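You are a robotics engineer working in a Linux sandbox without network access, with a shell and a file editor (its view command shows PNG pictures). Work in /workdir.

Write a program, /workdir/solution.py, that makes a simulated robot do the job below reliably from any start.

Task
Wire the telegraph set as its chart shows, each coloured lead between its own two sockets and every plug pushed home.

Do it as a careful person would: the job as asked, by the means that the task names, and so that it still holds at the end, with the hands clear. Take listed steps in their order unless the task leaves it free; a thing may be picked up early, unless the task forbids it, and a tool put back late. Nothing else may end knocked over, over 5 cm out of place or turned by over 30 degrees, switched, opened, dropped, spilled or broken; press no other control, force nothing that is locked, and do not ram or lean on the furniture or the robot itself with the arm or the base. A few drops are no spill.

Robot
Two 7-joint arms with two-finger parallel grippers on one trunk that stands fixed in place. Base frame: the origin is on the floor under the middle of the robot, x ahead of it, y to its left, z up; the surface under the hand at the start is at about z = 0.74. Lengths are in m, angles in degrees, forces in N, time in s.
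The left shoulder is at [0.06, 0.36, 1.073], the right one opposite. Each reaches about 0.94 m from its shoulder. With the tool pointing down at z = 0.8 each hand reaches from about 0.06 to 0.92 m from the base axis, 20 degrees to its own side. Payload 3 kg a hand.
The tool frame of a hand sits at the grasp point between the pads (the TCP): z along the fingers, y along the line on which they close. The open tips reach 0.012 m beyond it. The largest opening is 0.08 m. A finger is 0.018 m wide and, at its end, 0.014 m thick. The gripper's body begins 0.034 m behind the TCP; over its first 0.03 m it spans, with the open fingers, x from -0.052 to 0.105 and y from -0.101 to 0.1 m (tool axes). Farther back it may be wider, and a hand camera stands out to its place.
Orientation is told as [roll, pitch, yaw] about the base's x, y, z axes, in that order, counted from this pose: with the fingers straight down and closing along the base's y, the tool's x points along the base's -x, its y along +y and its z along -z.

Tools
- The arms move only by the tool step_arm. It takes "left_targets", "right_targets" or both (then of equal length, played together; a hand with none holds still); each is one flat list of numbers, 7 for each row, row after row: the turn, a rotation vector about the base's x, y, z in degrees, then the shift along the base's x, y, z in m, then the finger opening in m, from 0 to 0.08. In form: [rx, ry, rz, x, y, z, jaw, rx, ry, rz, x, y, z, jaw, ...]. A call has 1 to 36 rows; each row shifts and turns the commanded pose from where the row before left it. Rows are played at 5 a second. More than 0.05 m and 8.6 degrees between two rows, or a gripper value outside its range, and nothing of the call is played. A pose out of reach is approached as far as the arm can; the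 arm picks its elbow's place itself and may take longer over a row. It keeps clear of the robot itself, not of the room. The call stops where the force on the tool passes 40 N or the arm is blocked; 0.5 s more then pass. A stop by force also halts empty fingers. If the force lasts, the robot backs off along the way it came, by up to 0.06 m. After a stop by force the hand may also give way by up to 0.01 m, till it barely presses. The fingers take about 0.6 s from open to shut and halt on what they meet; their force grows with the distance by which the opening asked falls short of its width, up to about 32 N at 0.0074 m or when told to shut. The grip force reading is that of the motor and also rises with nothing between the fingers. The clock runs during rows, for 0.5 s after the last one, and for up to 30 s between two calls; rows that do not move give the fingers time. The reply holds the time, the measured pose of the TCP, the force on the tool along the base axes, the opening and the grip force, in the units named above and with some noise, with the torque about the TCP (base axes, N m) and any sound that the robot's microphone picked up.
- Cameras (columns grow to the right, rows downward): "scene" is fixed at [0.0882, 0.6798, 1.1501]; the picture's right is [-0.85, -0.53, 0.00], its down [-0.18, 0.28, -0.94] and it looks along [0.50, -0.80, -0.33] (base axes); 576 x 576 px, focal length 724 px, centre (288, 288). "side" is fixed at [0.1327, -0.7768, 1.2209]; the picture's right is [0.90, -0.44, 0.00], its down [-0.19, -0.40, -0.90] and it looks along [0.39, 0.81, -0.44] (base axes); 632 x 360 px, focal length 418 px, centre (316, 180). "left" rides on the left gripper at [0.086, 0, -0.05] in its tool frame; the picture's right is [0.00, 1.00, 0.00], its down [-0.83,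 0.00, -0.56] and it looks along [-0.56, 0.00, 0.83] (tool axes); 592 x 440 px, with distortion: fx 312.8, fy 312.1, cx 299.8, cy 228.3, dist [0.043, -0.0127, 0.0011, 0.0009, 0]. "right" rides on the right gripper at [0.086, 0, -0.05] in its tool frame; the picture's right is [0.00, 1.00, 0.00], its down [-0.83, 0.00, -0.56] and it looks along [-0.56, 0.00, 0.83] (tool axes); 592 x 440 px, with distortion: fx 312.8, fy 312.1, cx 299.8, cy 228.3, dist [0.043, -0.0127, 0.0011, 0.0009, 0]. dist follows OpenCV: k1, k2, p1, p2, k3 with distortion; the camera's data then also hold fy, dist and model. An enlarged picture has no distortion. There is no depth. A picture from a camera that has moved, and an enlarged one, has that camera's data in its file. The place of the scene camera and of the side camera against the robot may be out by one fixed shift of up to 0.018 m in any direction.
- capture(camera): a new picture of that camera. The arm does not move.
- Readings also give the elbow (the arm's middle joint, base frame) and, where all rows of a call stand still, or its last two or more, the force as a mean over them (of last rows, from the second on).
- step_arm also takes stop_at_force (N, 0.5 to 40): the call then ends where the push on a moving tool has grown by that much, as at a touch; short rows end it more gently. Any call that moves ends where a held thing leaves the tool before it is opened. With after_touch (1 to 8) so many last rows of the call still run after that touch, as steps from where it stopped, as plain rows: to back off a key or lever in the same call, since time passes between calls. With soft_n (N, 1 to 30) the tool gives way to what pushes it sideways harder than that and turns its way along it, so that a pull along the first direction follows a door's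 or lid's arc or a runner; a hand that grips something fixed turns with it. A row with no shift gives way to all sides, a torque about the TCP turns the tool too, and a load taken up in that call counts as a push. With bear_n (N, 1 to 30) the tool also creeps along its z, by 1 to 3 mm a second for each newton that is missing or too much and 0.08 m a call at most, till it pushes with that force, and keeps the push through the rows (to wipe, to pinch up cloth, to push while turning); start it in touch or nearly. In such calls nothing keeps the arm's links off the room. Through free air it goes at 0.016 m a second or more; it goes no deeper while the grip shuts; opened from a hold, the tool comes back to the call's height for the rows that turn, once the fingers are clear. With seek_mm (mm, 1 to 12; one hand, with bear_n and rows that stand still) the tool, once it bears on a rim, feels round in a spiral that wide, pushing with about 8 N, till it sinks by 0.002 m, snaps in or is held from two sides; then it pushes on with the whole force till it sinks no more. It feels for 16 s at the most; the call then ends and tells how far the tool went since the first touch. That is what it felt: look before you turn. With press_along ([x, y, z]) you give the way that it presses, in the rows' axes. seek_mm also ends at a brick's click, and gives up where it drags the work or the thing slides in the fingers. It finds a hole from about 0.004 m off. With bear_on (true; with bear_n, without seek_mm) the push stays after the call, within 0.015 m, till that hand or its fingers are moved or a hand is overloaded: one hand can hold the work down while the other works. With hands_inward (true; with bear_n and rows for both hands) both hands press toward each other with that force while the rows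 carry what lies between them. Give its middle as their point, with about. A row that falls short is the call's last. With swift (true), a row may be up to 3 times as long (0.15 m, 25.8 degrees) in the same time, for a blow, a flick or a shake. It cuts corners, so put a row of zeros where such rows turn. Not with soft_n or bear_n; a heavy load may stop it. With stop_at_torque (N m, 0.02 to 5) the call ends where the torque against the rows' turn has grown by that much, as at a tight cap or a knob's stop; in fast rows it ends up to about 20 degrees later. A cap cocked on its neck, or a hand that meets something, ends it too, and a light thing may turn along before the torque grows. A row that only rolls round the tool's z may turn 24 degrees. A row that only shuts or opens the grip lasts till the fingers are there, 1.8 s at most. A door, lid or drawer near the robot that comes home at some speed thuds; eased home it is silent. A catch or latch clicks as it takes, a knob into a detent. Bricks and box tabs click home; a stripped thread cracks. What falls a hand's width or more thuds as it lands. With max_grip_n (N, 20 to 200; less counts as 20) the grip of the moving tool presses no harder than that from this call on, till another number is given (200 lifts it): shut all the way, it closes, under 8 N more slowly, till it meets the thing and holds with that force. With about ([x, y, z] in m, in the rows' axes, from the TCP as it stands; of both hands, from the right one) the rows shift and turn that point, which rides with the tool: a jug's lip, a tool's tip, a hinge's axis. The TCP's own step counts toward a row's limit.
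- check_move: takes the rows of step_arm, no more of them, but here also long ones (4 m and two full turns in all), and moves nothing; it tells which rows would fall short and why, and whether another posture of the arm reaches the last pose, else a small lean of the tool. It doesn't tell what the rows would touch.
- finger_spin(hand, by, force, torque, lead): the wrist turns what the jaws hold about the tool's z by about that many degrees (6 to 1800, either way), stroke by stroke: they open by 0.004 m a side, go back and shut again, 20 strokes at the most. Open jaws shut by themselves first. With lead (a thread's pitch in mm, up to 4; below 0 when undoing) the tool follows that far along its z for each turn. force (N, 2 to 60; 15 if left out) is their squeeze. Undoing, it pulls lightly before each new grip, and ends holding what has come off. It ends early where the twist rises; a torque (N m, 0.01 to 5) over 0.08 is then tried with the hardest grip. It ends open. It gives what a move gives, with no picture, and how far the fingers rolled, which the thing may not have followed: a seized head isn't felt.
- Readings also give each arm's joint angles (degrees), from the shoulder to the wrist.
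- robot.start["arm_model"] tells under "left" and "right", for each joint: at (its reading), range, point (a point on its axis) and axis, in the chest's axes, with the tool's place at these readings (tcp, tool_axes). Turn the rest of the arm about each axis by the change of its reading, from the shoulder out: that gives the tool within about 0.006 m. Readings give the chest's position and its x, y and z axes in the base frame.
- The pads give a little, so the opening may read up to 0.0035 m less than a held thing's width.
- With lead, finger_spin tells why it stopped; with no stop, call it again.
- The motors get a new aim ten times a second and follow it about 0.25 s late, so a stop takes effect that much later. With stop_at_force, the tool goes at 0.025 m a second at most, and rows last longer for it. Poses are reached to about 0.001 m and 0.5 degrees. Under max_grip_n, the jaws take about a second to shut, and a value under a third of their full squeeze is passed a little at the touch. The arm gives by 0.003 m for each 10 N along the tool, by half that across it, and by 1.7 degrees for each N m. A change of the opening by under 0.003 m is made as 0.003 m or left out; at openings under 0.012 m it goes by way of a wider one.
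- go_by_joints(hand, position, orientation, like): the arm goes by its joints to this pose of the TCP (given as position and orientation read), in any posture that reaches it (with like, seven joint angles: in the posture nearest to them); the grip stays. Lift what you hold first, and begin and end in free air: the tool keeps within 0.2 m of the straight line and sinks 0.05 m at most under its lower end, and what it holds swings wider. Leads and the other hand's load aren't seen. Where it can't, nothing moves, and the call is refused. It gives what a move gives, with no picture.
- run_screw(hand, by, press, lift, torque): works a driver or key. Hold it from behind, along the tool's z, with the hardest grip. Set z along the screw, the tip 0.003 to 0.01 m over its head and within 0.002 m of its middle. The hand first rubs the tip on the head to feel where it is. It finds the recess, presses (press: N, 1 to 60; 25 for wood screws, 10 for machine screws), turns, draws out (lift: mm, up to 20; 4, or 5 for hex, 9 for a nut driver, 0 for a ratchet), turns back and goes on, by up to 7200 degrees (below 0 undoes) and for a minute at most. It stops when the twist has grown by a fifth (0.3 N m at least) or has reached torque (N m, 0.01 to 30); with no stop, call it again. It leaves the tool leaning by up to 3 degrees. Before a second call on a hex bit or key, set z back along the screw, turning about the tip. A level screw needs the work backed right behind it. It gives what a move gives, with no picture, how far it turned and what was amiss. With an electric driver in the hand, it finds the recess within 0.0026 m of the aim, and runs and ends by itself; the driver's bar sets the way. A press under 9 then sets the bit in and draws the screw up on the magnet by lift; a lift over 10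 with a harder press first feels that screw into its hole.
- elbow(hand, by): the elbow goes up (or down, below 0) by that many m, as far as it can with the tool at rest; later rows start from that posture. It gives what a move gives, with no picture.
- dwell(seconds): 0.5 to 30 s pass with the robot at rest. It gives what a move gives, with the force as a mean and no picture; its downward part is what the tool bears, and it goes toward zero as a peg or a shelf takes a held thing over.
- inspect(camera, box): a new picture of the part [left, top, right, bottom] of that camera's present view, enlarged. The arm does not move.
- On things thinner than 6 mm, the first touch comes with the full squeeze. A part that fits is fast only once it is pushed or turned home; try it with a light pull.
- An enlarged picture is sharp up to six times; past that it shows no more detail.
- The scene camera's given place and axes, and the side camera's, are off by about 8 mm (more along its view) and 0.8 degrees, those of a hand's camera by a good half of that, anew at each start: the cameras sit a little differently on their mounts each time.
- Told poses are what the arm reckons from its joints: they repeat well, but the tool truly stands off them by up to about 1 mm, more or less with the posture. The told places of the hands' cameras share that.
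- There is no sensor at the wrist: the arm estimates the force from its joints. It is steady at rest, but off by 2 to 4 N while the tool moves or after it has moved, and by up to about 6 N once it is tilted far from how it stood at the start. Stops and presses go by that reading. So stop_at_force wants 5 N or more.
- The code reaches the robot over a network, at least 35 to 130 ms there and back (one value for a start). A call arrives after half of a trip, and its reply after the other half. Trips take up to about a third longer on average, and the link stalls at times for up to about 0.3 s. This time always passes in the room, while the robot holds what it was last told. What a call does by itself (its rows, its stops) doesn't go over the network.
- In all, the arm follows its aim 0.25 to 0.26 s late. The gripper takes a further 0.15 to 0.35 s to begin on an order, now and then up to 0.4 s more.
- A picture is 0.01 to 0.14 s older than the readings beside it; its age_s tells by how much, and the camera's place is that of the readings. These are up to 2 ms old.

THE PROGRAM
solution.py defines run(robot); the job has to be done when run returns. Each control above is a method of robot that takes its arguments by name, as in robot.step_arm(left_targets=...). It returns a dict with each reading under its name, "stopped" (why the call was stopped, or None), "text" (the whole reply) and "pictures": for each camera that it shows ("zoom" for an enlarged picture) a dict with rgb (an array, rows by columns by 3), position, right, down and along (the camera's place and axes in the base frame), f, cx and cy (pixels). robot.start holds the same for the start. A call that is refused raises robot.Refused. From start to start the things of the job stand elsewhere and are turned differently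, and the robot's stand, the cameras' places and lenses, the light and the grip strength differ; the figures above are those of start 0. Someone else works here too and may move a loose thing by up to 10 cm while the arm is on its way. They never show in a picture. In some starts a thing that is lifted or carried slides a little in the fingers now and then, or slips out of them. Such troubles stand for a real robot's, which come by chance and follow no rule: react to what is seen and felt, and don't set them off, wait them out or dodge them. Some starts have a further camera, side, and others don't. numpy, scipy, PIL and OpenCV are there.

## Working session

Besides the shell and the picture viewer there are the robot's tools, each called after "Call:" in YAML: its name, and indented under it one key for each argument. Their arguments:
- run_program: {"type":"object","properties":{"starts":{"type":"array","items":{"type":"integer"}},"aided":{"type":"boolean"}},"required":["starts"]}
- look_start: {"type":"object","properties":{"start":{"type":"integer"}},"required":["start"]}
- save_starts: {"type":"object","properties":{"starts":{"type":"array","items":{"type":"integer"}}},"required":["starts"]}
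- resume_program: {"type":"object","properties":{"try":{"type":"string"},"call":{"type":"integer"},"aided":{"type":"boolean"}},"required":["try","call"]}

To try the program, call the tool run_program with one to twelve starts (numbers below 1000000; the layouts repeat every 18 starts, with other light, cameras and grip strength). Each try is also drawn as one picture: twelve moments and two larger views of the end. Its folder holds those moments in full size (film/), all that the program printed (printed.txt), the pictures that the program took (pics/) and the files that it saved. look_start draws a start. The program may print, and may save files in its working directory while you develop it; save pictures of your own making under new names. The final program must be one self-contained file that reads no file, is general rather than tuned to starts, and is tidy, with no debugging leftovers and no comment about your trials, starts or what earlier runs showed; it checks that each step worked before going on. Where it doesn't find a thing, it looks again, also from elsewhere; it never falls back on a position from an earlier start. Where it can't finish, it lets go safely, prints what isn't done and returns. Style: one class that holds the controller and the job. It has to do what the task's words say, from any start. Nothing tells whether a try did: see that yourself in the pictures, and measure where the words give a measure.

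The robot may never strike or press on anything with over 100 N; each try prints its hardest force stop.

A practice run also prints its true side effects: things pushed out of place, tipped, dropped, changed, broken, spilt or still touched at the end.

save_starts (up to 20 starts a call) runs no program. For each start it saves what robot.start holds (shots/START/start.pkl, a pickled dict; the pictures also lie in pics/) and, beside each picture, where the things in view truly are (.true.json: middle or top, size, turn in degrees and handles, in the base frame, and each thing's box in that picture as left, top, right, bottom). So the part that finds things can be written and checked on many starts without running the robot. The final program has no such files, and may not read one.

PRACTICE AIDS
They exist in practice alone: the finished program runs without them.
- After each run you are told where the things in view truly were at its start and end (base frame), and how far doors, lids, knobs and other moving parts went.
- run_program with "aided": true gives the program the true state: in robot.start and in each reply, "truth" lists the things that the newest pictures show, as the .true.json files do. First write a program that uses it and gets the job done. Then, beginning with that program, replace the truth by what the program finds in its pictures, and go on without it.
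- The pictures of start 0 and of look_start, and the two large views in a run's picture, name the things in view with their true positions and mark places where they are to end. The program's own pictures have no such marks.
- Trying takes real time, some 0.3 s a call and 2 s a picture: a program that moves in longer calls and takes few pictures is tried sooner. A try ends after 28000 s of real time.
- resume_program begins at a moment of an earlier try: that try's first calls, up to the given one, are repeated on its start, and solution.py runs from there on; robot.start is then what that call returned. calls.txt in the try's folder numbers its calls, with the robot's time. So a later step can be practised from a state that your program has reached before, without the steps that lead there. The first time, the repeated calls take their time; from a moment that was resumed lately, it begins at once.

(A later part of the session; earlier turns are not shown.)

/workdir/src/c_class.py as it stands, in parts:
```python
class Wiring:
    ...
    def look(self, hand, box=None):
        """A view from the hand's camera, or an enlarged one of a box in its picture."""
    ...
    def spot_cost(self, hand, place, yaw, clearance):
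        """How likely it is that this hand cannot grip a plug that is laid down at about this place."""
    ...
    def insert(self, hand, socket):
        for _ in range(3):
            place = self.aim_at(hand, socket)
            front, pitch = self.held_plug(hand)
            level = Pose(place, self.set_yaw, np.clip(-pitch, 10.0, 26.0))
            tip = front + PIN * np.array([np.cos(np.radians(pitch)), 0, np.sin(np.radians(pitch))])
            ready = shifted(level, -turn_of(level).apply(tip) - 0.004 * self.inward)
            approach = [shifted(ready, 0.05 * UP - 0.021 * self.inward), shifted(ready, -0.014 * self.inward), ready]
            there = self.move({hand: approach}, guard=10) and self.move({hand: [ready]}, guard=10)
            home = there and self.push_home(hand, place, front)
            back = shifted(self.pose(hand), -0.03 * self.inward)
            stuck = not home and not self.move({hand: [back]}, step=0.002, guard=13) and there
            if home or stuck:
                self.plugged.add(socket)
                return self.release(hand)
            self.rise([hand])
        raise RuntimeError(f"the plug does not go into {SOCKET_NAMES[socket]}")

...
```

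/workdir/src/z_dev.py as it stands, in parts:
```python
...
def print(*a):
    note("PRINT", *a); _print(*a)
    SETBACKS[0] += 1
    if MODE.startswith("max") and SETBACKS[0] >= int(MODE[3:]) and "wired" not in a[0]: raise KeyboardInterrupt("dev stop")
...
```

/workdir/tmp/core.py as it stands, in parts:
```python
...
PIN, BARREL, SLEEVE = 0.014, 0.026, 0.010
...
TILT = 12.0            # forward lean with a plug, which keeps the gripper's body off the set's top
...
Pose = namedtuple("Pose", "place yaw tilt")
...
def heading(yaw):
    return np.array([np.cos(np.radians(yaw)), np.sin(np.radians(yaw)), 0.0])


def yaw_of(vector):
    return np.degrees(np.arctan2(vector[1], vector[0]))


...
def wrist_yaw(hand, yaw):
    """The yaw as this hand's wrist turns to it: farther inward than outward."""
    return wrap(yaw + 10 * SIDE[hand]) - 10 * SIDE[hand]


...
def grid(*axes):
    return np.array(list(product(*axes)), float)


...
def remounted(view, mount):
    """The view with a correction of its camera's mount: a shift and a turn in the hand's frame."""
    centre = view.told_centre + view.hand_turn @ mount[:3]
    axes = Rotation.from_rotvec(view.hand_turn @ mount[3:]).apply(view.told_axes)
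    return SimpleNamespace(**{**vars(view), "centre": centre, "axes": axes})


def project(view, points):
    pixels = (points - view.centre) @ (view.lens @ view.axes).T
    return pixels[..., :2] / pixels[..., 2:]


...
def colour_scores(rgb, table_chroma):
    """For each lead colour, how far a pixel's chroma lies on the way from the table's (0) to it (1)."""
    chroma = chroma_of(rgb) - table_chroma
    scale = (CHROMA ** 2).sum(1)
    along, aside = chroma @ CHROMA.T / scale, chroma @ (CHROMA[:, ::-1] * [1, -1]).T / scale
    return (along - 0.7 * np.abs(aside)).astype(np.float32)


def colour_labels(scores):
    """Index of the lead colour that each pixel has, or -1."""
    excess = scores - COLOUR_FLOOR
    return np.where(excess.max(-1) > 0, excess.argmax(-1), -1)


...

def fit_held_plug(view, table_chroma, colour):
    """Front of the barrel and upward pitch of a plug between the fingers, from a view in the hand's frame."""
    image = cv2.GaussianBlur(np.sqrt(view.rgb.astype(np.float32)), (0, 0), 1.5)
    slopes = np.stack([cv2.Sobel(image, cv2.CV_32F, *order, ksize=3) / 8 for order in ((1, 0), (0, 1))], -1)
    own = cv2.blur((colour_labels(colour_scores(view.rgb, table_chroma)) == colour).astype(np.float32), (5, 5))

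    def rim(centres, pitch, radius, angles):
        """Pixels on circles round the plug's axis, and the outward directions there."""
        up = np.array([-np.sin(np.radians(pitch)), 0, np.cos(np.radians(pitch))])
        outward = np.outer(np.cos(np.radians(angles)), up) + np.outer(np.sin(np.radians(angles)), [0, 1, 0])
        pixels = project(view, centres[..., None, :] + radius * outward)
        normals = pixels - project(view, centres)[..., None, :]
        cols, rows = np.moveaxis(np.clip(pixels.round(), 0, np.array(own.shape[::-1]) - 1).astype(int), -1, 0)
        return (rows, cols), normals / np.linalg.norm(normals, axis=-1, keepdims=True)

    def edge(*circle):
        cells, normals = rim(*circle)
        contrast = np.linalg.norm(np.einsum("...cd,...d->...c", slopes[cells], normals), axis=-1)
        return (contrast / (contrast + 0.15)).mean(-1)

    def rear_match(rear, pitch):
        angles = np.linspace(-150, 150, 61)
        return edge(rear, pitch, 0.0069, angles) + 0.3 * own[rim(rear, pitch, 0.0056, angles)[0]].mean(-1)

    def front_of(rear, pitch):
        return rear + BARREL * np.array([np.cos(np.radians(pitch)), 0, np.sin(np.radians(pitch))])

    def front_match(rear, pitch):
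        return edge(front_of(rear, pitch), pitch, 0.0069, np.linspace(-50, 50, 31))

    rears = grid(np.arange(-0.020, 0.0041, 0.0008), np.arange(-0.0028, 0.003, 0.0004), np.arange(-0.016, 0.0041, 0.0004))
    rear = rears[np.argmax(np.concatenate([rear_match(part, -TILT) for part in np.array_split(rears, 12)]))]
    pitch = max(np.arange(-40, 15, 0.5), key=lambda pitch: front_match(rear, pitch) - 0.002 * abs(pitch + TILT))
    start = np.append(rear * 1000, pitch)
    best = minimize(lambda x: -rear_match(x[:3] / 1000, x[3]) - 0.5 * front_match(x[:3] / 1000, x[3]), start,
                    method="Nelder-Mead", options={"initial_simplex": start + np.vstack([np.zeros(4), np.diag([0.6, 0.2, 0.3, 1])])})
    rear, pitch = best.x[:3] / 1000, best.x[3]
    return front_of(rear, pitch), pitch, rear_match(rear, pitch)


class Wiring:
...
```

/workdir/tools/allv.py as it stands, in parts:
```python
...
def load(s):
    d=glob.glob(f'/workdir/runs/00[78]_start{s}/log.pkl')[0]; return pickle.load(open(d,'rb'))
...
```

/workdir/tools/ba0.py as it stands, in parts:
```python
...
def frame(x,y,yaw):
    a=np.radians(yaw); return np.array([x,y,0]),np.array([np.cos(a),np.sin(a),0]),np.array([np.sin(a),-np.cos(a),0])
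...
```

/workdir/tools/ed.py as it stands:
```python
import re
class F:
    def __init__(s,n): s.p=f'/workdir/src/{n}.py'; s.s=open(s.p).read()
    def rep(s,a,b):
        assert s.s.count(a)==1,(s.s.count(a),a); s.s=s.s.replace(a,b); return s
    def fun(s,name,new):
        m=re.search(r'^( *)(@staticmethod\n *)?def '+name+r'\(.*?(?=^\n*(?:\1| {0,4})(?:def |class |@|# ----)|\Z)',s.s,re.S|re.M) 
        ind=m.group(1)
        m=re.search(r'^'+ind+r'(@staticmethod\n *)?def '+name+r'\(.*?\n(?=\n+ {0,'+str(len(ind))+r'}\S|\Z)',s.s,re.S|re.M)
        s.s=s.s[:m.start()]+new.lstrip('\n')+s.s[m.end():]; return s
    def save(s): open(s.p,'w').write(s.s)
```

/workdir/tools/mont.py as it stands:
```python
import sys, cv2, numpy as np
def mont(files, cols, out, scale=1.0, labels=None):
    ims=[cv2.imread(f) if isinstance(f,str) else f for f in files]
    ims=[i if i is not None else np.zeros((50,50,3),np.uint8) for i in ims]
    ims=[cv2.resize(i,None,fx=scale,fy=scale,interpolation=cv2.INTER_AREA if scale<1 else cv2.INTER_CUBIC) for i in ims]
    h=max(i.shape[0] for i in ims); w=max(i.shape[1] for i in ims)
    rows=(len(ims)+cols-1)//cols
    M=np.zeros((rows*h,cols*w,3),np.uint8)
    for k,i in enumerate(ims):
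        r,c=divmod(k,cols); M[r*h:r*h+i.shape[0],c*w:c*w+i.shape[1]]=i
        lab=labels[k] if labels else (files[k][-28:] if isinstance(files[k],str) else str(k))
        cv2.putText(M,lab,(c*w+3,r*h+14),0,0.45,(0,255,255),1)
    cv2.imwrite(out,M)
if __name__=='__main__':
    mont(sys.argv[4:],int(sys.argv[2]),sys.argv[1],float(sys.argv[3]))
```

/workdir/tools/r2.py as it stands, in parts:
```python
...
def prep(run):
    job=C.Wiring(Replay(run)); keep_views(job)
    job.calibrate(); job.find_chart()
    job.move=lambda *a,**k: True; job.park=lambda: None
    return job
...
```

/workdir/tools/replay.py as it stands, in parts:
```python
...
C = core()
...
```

```bash
cd /workdir && cat > tools/held.py <<'E'
# held.py run:n:n -> fitted circles on the held plug's pictures (tmp/m.png); n = number of the inspect call
import sys,re; sys.path.insert(0,'/workdir/tools')
from replay import *
import r2
from mont import mont
def held_views(run):
    job=r2.prep(run); log=job.robot.log; out=[]; last=0; colour=None
    for l in open(f'/workdir/runs/{run}/trace.txt'):
        m=re.match(r'      #(\d+)',l)
        if m: last=int(m.group(1))
        if l.startswith('> insert'): colour=job.wanted[int(l.split(',')[1].strip(' )\n'))]
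        if l.startswith('< fit_held'):
            hand=log[last][1]['camera']; job.robot.i=last-1
            view=job.look(hand,[0,0,1,1]); view.told_centre,view.told_axes=job.camera[hand]; view.hand_turn=np.eye(3)
            out.append((run,last,C.remounted(view,job.mount[hand]),job.table_chroma[hand],colour))
    return out
def draw(view,front,pitch):
    im=view.rgb.copy(); ax=np.array([np.cos(np.radians(pitch)),0,np.sin(np.radians(pitch))]); up=np.array([-ax[2],0,ax[0]])
    for c in (front,front-C.BARREL*ax):
        for a in np.radians(np.arange(0,360,10)):
            cv2.circle(im,tuple(int(round(v)) for v in C.project(view,c+0.0069*(np.cos(a)*up+np.sin(a)*np.array([0,1,0])))),1,(255,255,255),-1)
    cv2.circle(im,tuple(int(round(v)) for v in C.project(view,front+C.PIN*ax)),3,(0,255,255),1)
    return im
if __name__=='__main__':
    ims=[];labs=[]
    for a in sys.argv[1:]:
        run,*ks=a.split(':')
        for r,n,view,chroma,colour in held_views(run):
            if str(n) in ks or not ks:
                front,pitch,m=C.fit_held_plug(view,chroma,colour); print(r,n,front,round(pitch,1),round(m,2))
                h,w=view.rgb.shape[:2]
                ims.append(draw(view,front,pitch)[:,w//5:-w//5].copy()); labs.append(f'{r[-7:]} {n} {pitch:.0f}')
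    mont(ims,min(4,len(ims)),'/workdir/tmp/m.png',1.0,labs)
E
grep -B1 "fit_held.*, -[23][0-9]" runs/021_start19/trace.txt runs/021_start20/trace.txt runs/027_start22/trace.txt runs/027_start18/trace.txt runs/027_start43/trace.txt | grep -o "^runs/[^/]*\|#[0-9]*" | paste -s -d' '
```

```text
runs/021_start19 #94 runs/021_start19 runs/021_start19 #111 runs/021_start19 runs/021_start20 #326 runs/021_start20 runs/027_start22 #110 runs/027_start22 runs/027_start22 #343 runs/027_start22 runs/027_start22 #377 runs/027_start22 runs/027_start18 #115 runs/027_start18 runs/027_start43 #127 runs/027_start43 runs/027_start43 #392 runs/027_start43
```

```bash
cd /workdir && python3 tools/held.py 021_start19:94:111 021_start20:326 027_start22:110:343:377 027_start18:115 027_start43:127
```

```text
021_start19 94 [ 0.0104 -0.0003 -0.0109] -23.5 1.15
021_start19 111 [ 0.0131  0.0002 -0.0209] -34.2 1.11
021_start20 326 [ 0.0104 -0.0006 -0.0119] -28.7 1.15
027_start22 110 [ 0.0114 -0.0001 -0.0155] -27.9 1.13
027_start22 343 [ 0.0109  0.0001 -0.017 ] -33.2 1.13
027_start22 377 [ 0.0135  0.0001 -0.0114] -23.3 1.17
027_start18 115 [ 0.0093  0.0002 -0.0096] -20.7 1.07
027_start43 127 [ 0.0157 -0.0005 -0.0111] -21.6 1.12
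```

View /workdir/tmp/m.png

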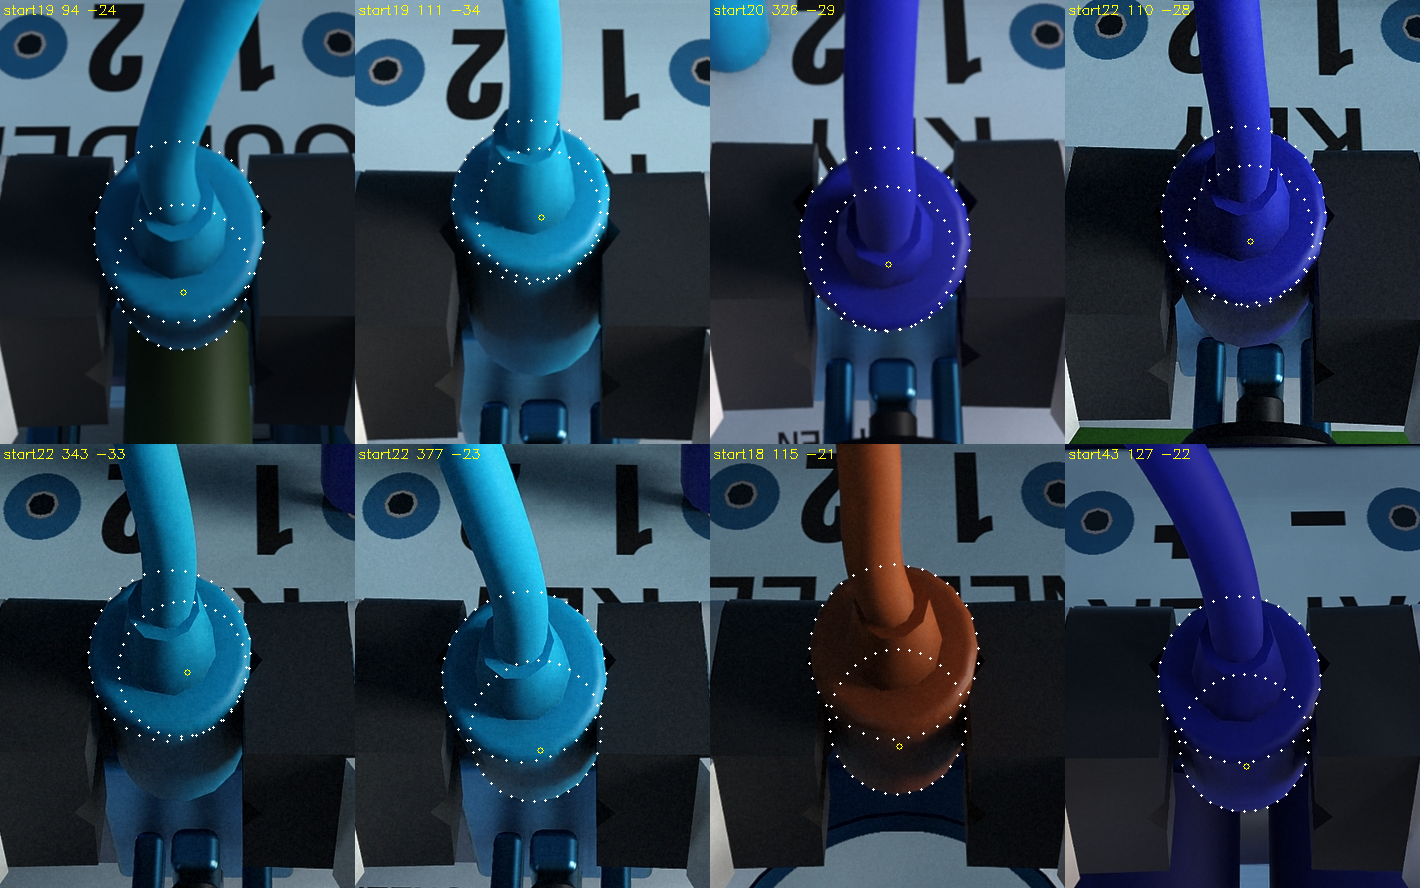

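```bash
cd /workdir && cat > tmp/collect.py <<'E'
import sys,os,glob; sys.path.insert(0,'/workdir/tools')
from held import *
from multiprocessing import Pool
def one(run):
    try: vs=held_views(run)
    except BaseException as e: return []
    log=pickle.load(open(f'/workdir/runs/{run}/log.pkl','rb')); out=[]
    for r,n,view,chroma,colour in vs:
        hand=log[n][1]['camera']; k=n
        while hand+'_position' not in log[k][2]: k-=1
        p=np.array(log[k][2][hand+'_position']); tilt=-log[k][2][hand+'_orientation'][1]
        T=[t for t in log[n][2].get('truth',[])+log[n-1][2].get('truth',[]) if 'plug' in t['name'] and np.linalg.norm(t['centre']-p)<0.02]
        out.append((r,n,vars(view),chroma,colour,(T[0]['tilt'],tilt) if T else None))
    return out
runs=[os.path.basename(p) for p in sorted(glob.glob('/workdir/runs/0*')) if os.path.basename(p)[:3] in sys.argv[1:]]
with Pool(4) as P: res=sum(P.map(one,runs),[])
old=pickle.load(open('/workdir/tmp/held.pkl','rb')) if os.path.exists('/workdir/tmp/held.pkl') else []
res=[o for o in old if o[0] not in runs]+res
pickle.dump(res,open('/workdir/tmp/held.pkl','wb')); print(len(res), sum(r[5] is not None for r in res), [r[5] and r[5][0] for r in res])
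E
nproc; rm -f tmp/held.pkl; python3 tmp/collect.py 019 020 021 027 014 013
```

```text
2
105 105 [91, 90, 91, 90, 90, 90, 90, 90, 82, 90, 91, 90, 90, 80, 92, 90, 90, 70, 88, 96, 90, 92, 90, 90, 90, 90, 90, 90, 76, 91, 90, 90, 90, 90, 90, 91, 90, 91, 90, 90, 79, 90, 90, 90, 88, 90, 90, 90, 84, 90, 84, 90, 90, 90, 73, 90, 90, 90, 83, 90, 90, 90, 91, 90, 84, 90, 90, 81, 100, 90, 90, 82, 89, 88, 90, 90, 90, 90, 83, 90, 82, 89, 90, 90, 90, 90, 83, 79, 80, 80, 85, 90, 90, 91, 90, 90, 81, 90, 89, 90, 90, 90, 90, 90, 83]
```

```bash
cd /workdir && cat > tmp/evh.py <<'E'
import sys; sys.path.insert(0,'/workdir/tools')
from replay import *
from multiprocessing import Pool
D=pickle.load(open('/workdir/tmp/held.pkl','rb'))
def one(d):
    r,n,v,chroma,colour,(tilt,ht)=d
    front,pitch,m=C.fit_held_plug(types.SimpleNamespace(**v),chroma,colour)
    return r,n,colour,-ht-(90-tilt),pitch,m,front
with Pool(2) as P: R=P.map(one,D)
e=np.array([r[4]-r[3] for r in R])
print('median',np.median(e).round(2),'mad',np.median(np.abs(e-np.median(e))).round(2),'>2.5:',(np.abs(e)>2.5).sum(), 'min match', min(r[5] for r in R))
for r in R:
    if abs(r[4]-r[3])>2.0 or abs(r[3]+12)>9: print(r[0],r[1],r[2],'true %.0f fit %.1f m %.2f'%r[3:6],r[6])
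E
time python3 tmp/evh.py
```

```text
median 0.12 mad 0.36 >2.5: 7 min match 1.0340624053849525
020_start10 383 3 true -22 fit -22.3 m 1.13 [ 0.0127 -0.0001 -0.0107]
020_start3 280 0 true -32 fit -25.2 m 1.17 [ 0.0124 -0.0001 -0.0079]
020_start3 392 2 true -6 fit -2.0 m 1.06 [ 0.0188  0.     -0.0134]
020_start5 294 1 true -26 fit -26.1 m 1.09 [ 0.0158 -0.0001 -0.0119]
021_start19 94 1 true -23 fit -23.5 m 1.15 [ 0.0104 -0.0003 -0.0109]
021_start19 111 1 true -12 fit -34.2 m 1.11 [ 0.0131  0.0002 -0.0209]
021_start20 326 0 true -29 fit -28.7 m 1.15 [ 0.0104 -0.0006 -0.0119]
021_start46 391 1 true -2 fit 1.3 m 1.03 [ 0.0146  0.0005 -0.0032]
027_start22 110 0 true -20 fit -27.9 m 1.13 [ 0.0114 -0.0001 -0.0155]
027_start22 343 1 true -19 fit -33.2 m 1.13 [ 0.0109  0.0001 -0.017 ]
027_start22 377 1 true -23 fit -23.3 m 1.17 [ 0.0135  0.0001 -0.0114]
027_start43 127 0 true -22 fit -21.6 m 1.12 [ 0.0157 -0.0005 -0.0111]
027_start43 148 0 true -22 fit -12.9 m 1.13 [ 0.0128 -0.0006 -0.0068]
real	0m25.539s
user	0m46.542s
sys	0m0.882s
```

```bash
cd /workdir && cat > tmp/vh.py <<'E'
import sys; sys.path.insert(0,'/workdir/tools')
from replay import *
from mont import mont
D=pickle.load(open('/workdir/tmp/held.pkl','rb'))
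sel=[a.split(':') for a in sys.argv[1:]]
ims=[];labs=[]
for r,n,v,chroma,colour,(tilt,ht) in D:
    if [r,str(n)] not in sel: continue
    view=types.SimpleNamespace(**v); front,pitch,m=C.fit_held_plug(view,chroma,colour)
    ax=lambda p: np.array([np.cos(np.radians(p)),0,np.sin(np.radians(p))])
    rear=front-C.BARREL*ax(pitch); tp=-ht-(90-tilt); a=ax(tp); up=np.array([-a[2],0,a[0]])
    im=np.clip((view.rgb/255.)**0.7*255,0,255).astype(np.uint8)[...,::-1].copy()
    for c,rad,col in ((rear,0.0069,(255,255,255)),(rear+C.BARREL*a,0.0069,(255,255,255)),(rear-0.010*a,0.0028,(0,255,255))):
        for t in np.radians(np.arange(0,360,20)):
            cv2.circle(im,tuple(int(round(q)) for q in C.project(view,c+rad*(np.cos(t)*up+np.sin(t)*np.array([0,1,0])))),1,col,-1)
    h,w=im.shape[:2]; ims.append(im[:,w//4:-w//4].copy()); labs.append(f'{r[-7:]} {n} t{tp:.0f} f{pitch:.0f}')
mont(ims,5,'/workdir/tmp/m.png',1.0,labs)
E
python3 tmp/vh.py 020_start3:280 020_start3:392 021_start19:94 021_start19:111 021_start20:326 021_start46:391 027_start22:110 027_start22:343 027_start43:148 020_start5:294
```

```text
(no output)
```

View /workdir/tmp/m.png

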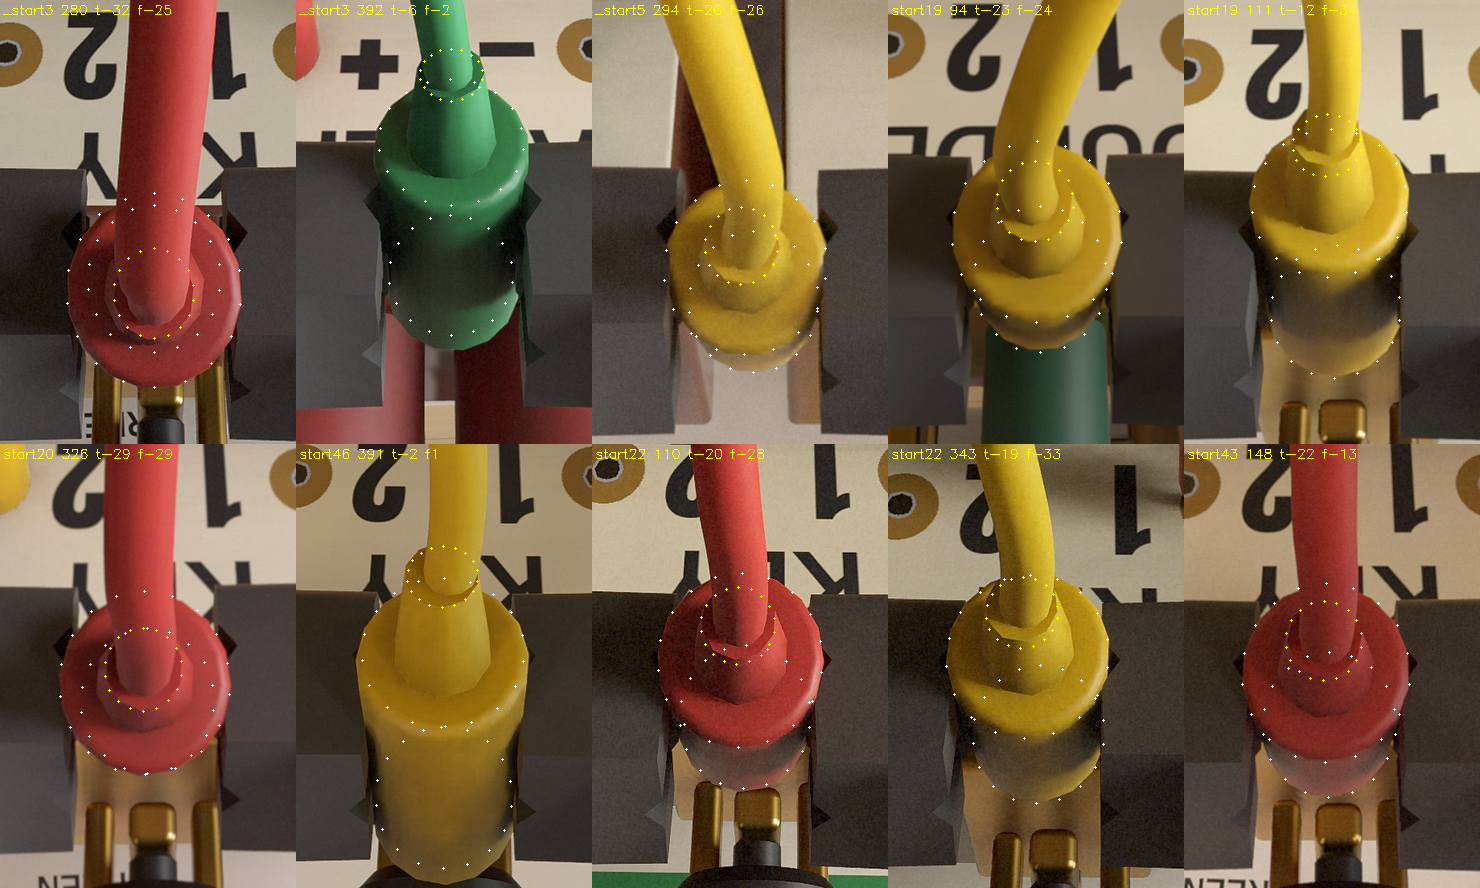

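```bash
cd /workdir && cat > tmp/e.py <<'E'
import sys; sys.path.insert(0,'tools')
from ed import F
b=F('b_table')
b.fun('fit_held_plug','''
def fit_held_plug(view, table_chroma, colour):
    """Front of the barrel and upward pitch of a plug between the fingers, from a view in the hand's frame."""
    image = cv2.GaussianBlur(np.sqrt(view.rgb.astype(np.float32)), (0, 0), 1.5)
    slopes = np.stack([cv2.Sobel(image, cv2.CV_32F, *order, ksize=3) / 8 for order in ((1, 0), (0, 1))], -1)
    own = cv2.blur((colour_labels(colour_scores(view.rgb, table_chroma)) == colour).astype(np.float32), (5, 5))

    def rim(centres, pitch, radius, angles):
        """Pixels on circles round the plug's axis, and the outward directions there."""
        angles = np.radians(angles)
        outward = np.outer(np.cos(angles), pitched(pitch + 90)) + np.outer(np.sin(angles), [0, 1, 0])
        pixels = project(view, centres[..., None, :] + radius * outward)
        normals = pixels - project(view, centres)[..., None, :]
        cols, rows = np.moveaxis(np.clip(pixels.round(), 0, np.array(own.shape[::-1]) - 1).astype(int), -1, 0)
        return (rows, cols), normals / np.linalg.norm(normals, axis=-1, keepdims=True)

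    def edge(*circle):
        cells, normals = rim(*circle)
        contrast = np.linalg.norm(np.einsum("...cd,...d->...c", slopes[cells], normals), axis=-1)
        return (contrast / (contrast + 0.15)).mean(-1)

    def rear_match(rear, pitch):
        angles = np.linspace(-150, 150, 61)
        return edge(rear, pitch, 0.0069, angles) + 0.3 * own[rim(rear, pitch, 0.0056, angles)[0]].mean(-1)

    def pitch_match(rear, pitch):
        """How well the sleeve's end matches, and the barrel's front as far as it shows past its rear."""
        front, angles = rear + BARREL * pitched(pitch), np.linspace(-50, 50, 31)
        front_row, rear_row = (project(view, end + 0.0069 * pitched(pitch + 90))[1] for end in (front, rear))
        shown = np.clip((front_row - rear_row - 5) / 5, 0, 1)
        return (shown * edge(front, pitch, 0.0069, angles) + (1 - shown) * PAR[0]
                + PAR[1] * edge(rear - SLEEVE * pitched(pitch), pitch, PAR[2], angles))

    rears = grid(np.arange(-20, 4.1, 0.8), np.arange(-2.8, 3, 0.4), np.arange(-16, 4.1, 0.4)) / 1000
    rear = rears[np.argmax(np.concatenate([rear_match(part, -TILT) for part in np.array_split(rears, 12)]))]
    fits = []
    for pitch in range(-36, 8, 4):
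        start = np.append(rear * 1000, pitch)
        simplex = start + np.vstack([np.zeros(4), np.diag([0.6, 0.2, 0.3, 1.5])])
        fits.append(minimize(lambda x: -rear_match(x[:3] / 1000, x[3]) - PAR[3] * pitch_match(x[:3] / 1000, x[3]), start,
                             method="Nelder-Mead", options={"initial_simplex": simplex, "xatol": 0.02, "fatol": 0.002}))
    *rear, pitch = min(fits, key=lambda fit: fit.fun).x / [1000, 1000, 1000, 1]
    return rear + BARREL * pitched(pitch), pitch, rear_match(np.array(rear), pitch)
''')
b.save()
a=F('a_head')
a.rep('''def yaw_of(vector):''','''def pitched(pitch):
    return np.array([np.cos(np.radians(pitch)), 0.0, np.sin(np.radians(pitch))])


def yaw_of(vector):''')
a.save()
c=F('c_class')
c.rep("front + PIN * np.array([np.cos(np.radians(pitch)), 0, np.sin(np.radians(pitch))])","front + PIN * pitched(pitch)")
c.save()
E
python3 tmp/e.py; cat > tmp/evh.py <<'E'
import sys; sys.path.insert(0,'/workdir/tools')
from replay import *
from multiprocessing import Pool
D=pickle.load(open('/workdir/tmp/held.pkl','rb'))
def one(d):
    r,n,v,chroma,colour,(tilt,ht)=d
    front,pitch,m=C.fit_held_plug(types.SimpleNamespace(**v),chroma,colour)
    return r,n,colour,-ht-(90-tilt),pitch,m,front
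for par in sys.argv[1:] or ['0']:
    C.PAR=eval(par)
    with Pool(2) as P: R=P.map(one,D)
    e=np.array([r[4]-r[3] for r in R])
    print(par,'median',np.median(e).round(2),'mad',np.median(np.abs(e-np.median(e))).round(2),'>2.5:',(np.abs(e)>2.5).sum(), 'min match', min(r[5] for r in R))
    for r in R:
        if abs(r[4]-r[3])>2.0: print('  ',r[0],r[1],r[2],'true %.0f fit %.1f m %.2f'%r[3:6],r[6])
E
time python3 tmp/evh.py "(0.45,1,0.0028,0.5)" "(0.45,1,0.0026,0.5)" "(0.45,1,0.0030,0.5)"
```

```text
(0.45,1,0.0028,0.5) median 0.62 mad 0.28 >2.5: 2 min match 0.9959332433546236
   020_start3 392 2 true -6 fit -2.5 m 1.03 [ 0.0196  0.     -0.0139]
   021_start46 391 1 true -2 fit 1.1 m 1.00 [ 0.016   0.0002 -0.0038]
   027_start43 127 0 true -22 fit -19.9 m 1.12 [ 0.0158 -0.0005 -0.0102]
(0.45,1,0.0026,0.5) median 0.22 mad 0.23 >2.5: 1 min match 0.9910845383814811
   020_start3 392 2 true -6 fit -2.6 m 1.02 [ 0.0195 -0.0001 -0.0138]
   021_start46 391 1 true -2 fit 0.1 m 0.99 [ 0.0151  0.0003 -0.0035]
(0.45,1,0.0030,0.5) median 1.03 mad 0.3 >2.5: 14 min match 0.980775390991036
   020_start10 272 1 true -12 fit -2.6 m 1.12 [ 0.0151 -0.0001 -0.0064]
   020_start3 315 0 true -14 fit -11.4 m 1.13 [ 0.0135 -0.     -0.0099]
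   020_start3 392 2 true -6 fit -2.4 m 1.05 [ 0.0186  0.0001 -0.0133]
   020_start6 171 1 true -12 fit -7.9 m 1.18 [ 0.0147  0.     -0.01  ]
   021_start20 112 1 true -18 fit -15.4 m 1.17 [ 0.014   0.     -0.0102]
   021_start20 326 0 true -29 fit -36.3 m 1.15 [ 0.0088 -0.0006 -0.0148]
   021_start25 352 1 true -11 fit -8.5 m 1.15 [ 0.0151 -0.0001 -0.0101]
   021_start46 391 1 true -2 fit 1.1 m 1.02 [ 0.0158  0.0002 -0.0038]
   021_start46 426 1 true -12 fit -3.6 m 1.12 [ 0.0139  0.0004 -0.0079]
   027_start18 308 1 true -12 fit -8.7 m 1.11 [ 0.0141  0.0002 -0.0094]
   027_start22 343 1 true -19 fit -11.6 m 1.15 [ 0.0135  0.0001 -0.0076]
   027_start43 148 0 true -22 fit -13.4 m 1.12 [ 0.013  -0.0006 -0.0071]
   027_start43 162 0 true -17 fit -13.1 m 1.09 [ 0.0127 -0.0008 -0.0076]
   027_start64 149 0 true -13 fit -10.7 m 1.13 [ 0.0136 -0.0002 -0.0142]
   027_start64 285 2 true -12 fit -7.7 m 1.12 [ 0.0139 -0.0003 -0.0099]
real	1m55.550s
user	3m33.458s
sys	0m1.800s
```

```bash
cd /workdir && python3 tmp/evh.py "(0.45,1,0.0024,0.5)" "(0.45,0.6,0.0026,0.5)" "(0.55,1.5,0.0026,0.5)" "(0.35,1,0.0026,0.5)"
```

```text
(0.45,1,0.0024,0.5) median -0.03 mad 0.27 >2.5: 3 min match 1.0333262843038522
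   020_start3 280 0 true -32 fit -29.6 m 1.17 [ 0.0114 -0.0001 -0.0096]
   020_start3 392 2 true -6 fit -2.2 m 1.06 [ 0.0188 -0.0001 -0.0134]
   021_start46 391 1 true -2 fit 1.1 m 1.03 [ 0.0147  0.0005 -0.0032]
(0.45,0.6,0.0026,0.5) median 0.28 mad 0.23 >2.5: 2 min match 0.9960207416968848
   020_start3 280 0 true -32 fit -22.6 m 1.16 [ 0.0125 -0.0002 -0.0066]
   020_start3 392 2 true -6 fit -1.5 m 1.05 [ 0.0186  0.     -0.0132]
   021_start46 391 1 true -2 fit 0.2 m 1.00 [ 0.0148  0.0003 -0.0033]
(0.55,1.5,0.0026,0.5) median 0.27 mad 0.3 >2.5: 2 min match 0.9459801805595199
   020_start3 392 2 true -6 fit -2.5 m 1.02 [ 0.0197 -0.0001 -0.014 ]
   021_start46 391 1 true -2 fit 0.8 m 0.95 [ 0.0163  0.0002 -0.0039]
(0.35,1,0.0026,0.5) median 0.23 mad 0.23 >2.5: 2 min match 0.9910845383814811
   020_start3 280 0 true -32 fit -22.6 m 1.16 [ 0.0126 -0.0002 -0.0067]
   020_start3 392 2 true -6 fit -2.6 m 1.02 [ 0.0195 -0.0001 -0.0138]
   021_start46 391 1 true -2 fit 0.1 m 0.99 [ 0.0151  0.0003 -0.0035]
```

```bash
cd /workdir && cat > tmp/e.py <<'E'
import sys; sys.path.insert(0,'tools')
from ed import F
b=F('b_table')
b.rep("""        return (shown * edge(front, pitch, 0.0069, angles) + (1 - shown) * PAR[0]
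                + PAR[1] * edge(rear - SLEEVE * pitched(pitch), pitch, PAR[2], angles))
""","""        sleeve = edge(rear - SLEEVE * pitched(pitch), pitch, 0.0026, angles)
        return 0.6 * sleeve + 0.5 * shown * (edge(front, pitch, 0.0069, angles) - 0.5)

    def misfit(x):
        return -rear_match(x[:3] / 1000, x[3]) - pitch_match(x[:3] / 1000, x[3])
""")
b.rep("""        fits.append(minimize(lambda x: -rear_match(x[:3] / 1000, x[3]) - PAR[3] * pitch_match(x[:3] / 1000, x[3]), start,
                             method="Nelder-Mead", options={"initial_simplex": simplex, "xatol": 0.02, "fatol": 0.002}))
    *rear, pitch = min(fits, key=lambda fit: fit.fun).x / [1000, 1000, 1000, 1]
    return rear + BARREL * pitched(pitch), pitch, rear_match(np.array(rear), pitch)
""","""        fits.append(minimize(misfit, start, method="Nelder-Mead",
                             options={"initial_simplex": simplex, "xatol": 0.02, "fatol": 0.002}).x)
    best = min(fits, key=misfit)
    rear, pitch = best[:3] / 1000, best[3]
    return rear + BARREL * pitched(pitch), pitch, rear_match(rear, pitch)
""")
b.save()
a=F('a_head')
a.rep("GRIP_BEHIND = 0.005 ","GRIP_BEHIND = 0.006 ")
a.save()
c=F('c_class')
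c.rep("not -30 < pitch < -3 or not 0.01 < front[0] < 0.028","not -36 < pitch < -3 or not 0.008 < front[0] < 0.028")
c.rep("np.clip(-pitch, 10.0, 26.0)","np.clip(-pitch, 10.0, 31.0)")
c.rep("""        for radius, way in product((0.22, 0.26, 0.3, 0.33), range(0, 360, 10)):
            pose = Pose(centre + radius * heading(way), wrist_yaw(hand, way), TILT)
            cost = sum(self.spot_cost(one, pose.place, way, clearance) for one in (hand, taker))
            cost += np.linalg.norm(pose.place - start.place) + abs(pose.yaw - start.yaw) / 400
""","""        for radius, way, slant in product((0.22, 0.26, 0.3, 0.33), range(0, 360, 10), range(-60, 61, 30)):
            pose = Pose(centre + radius * heading(way), wrist_yaw(hand, way + slant), TILT)
            cost = sum(self.spot_cost(one, pose.place, pose.yaw, clearance) for one in (hand, taker))
            cost += np.linalg.norm(pose.place - start.place) + abs(pose.yaw - start.yaw) / 400 + abs(slant) / 100
""")
c.save()
E
python3 tmp/e.py; python3 tmp/evh.py; python3 tools/build.py full
```

```text
0 median 0.28 mad 0.31 >2.5: 2 min match 0.9592116406769613
   020_start3 392 2 true -6 fit -2.6 m 1.01 [ 0.0196 -0.0001 -0.0139]
   021_start46 391 1 true -2 fit 0.8 m 0.96 [ 0.0164  0.0002 -0.004 ]
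```

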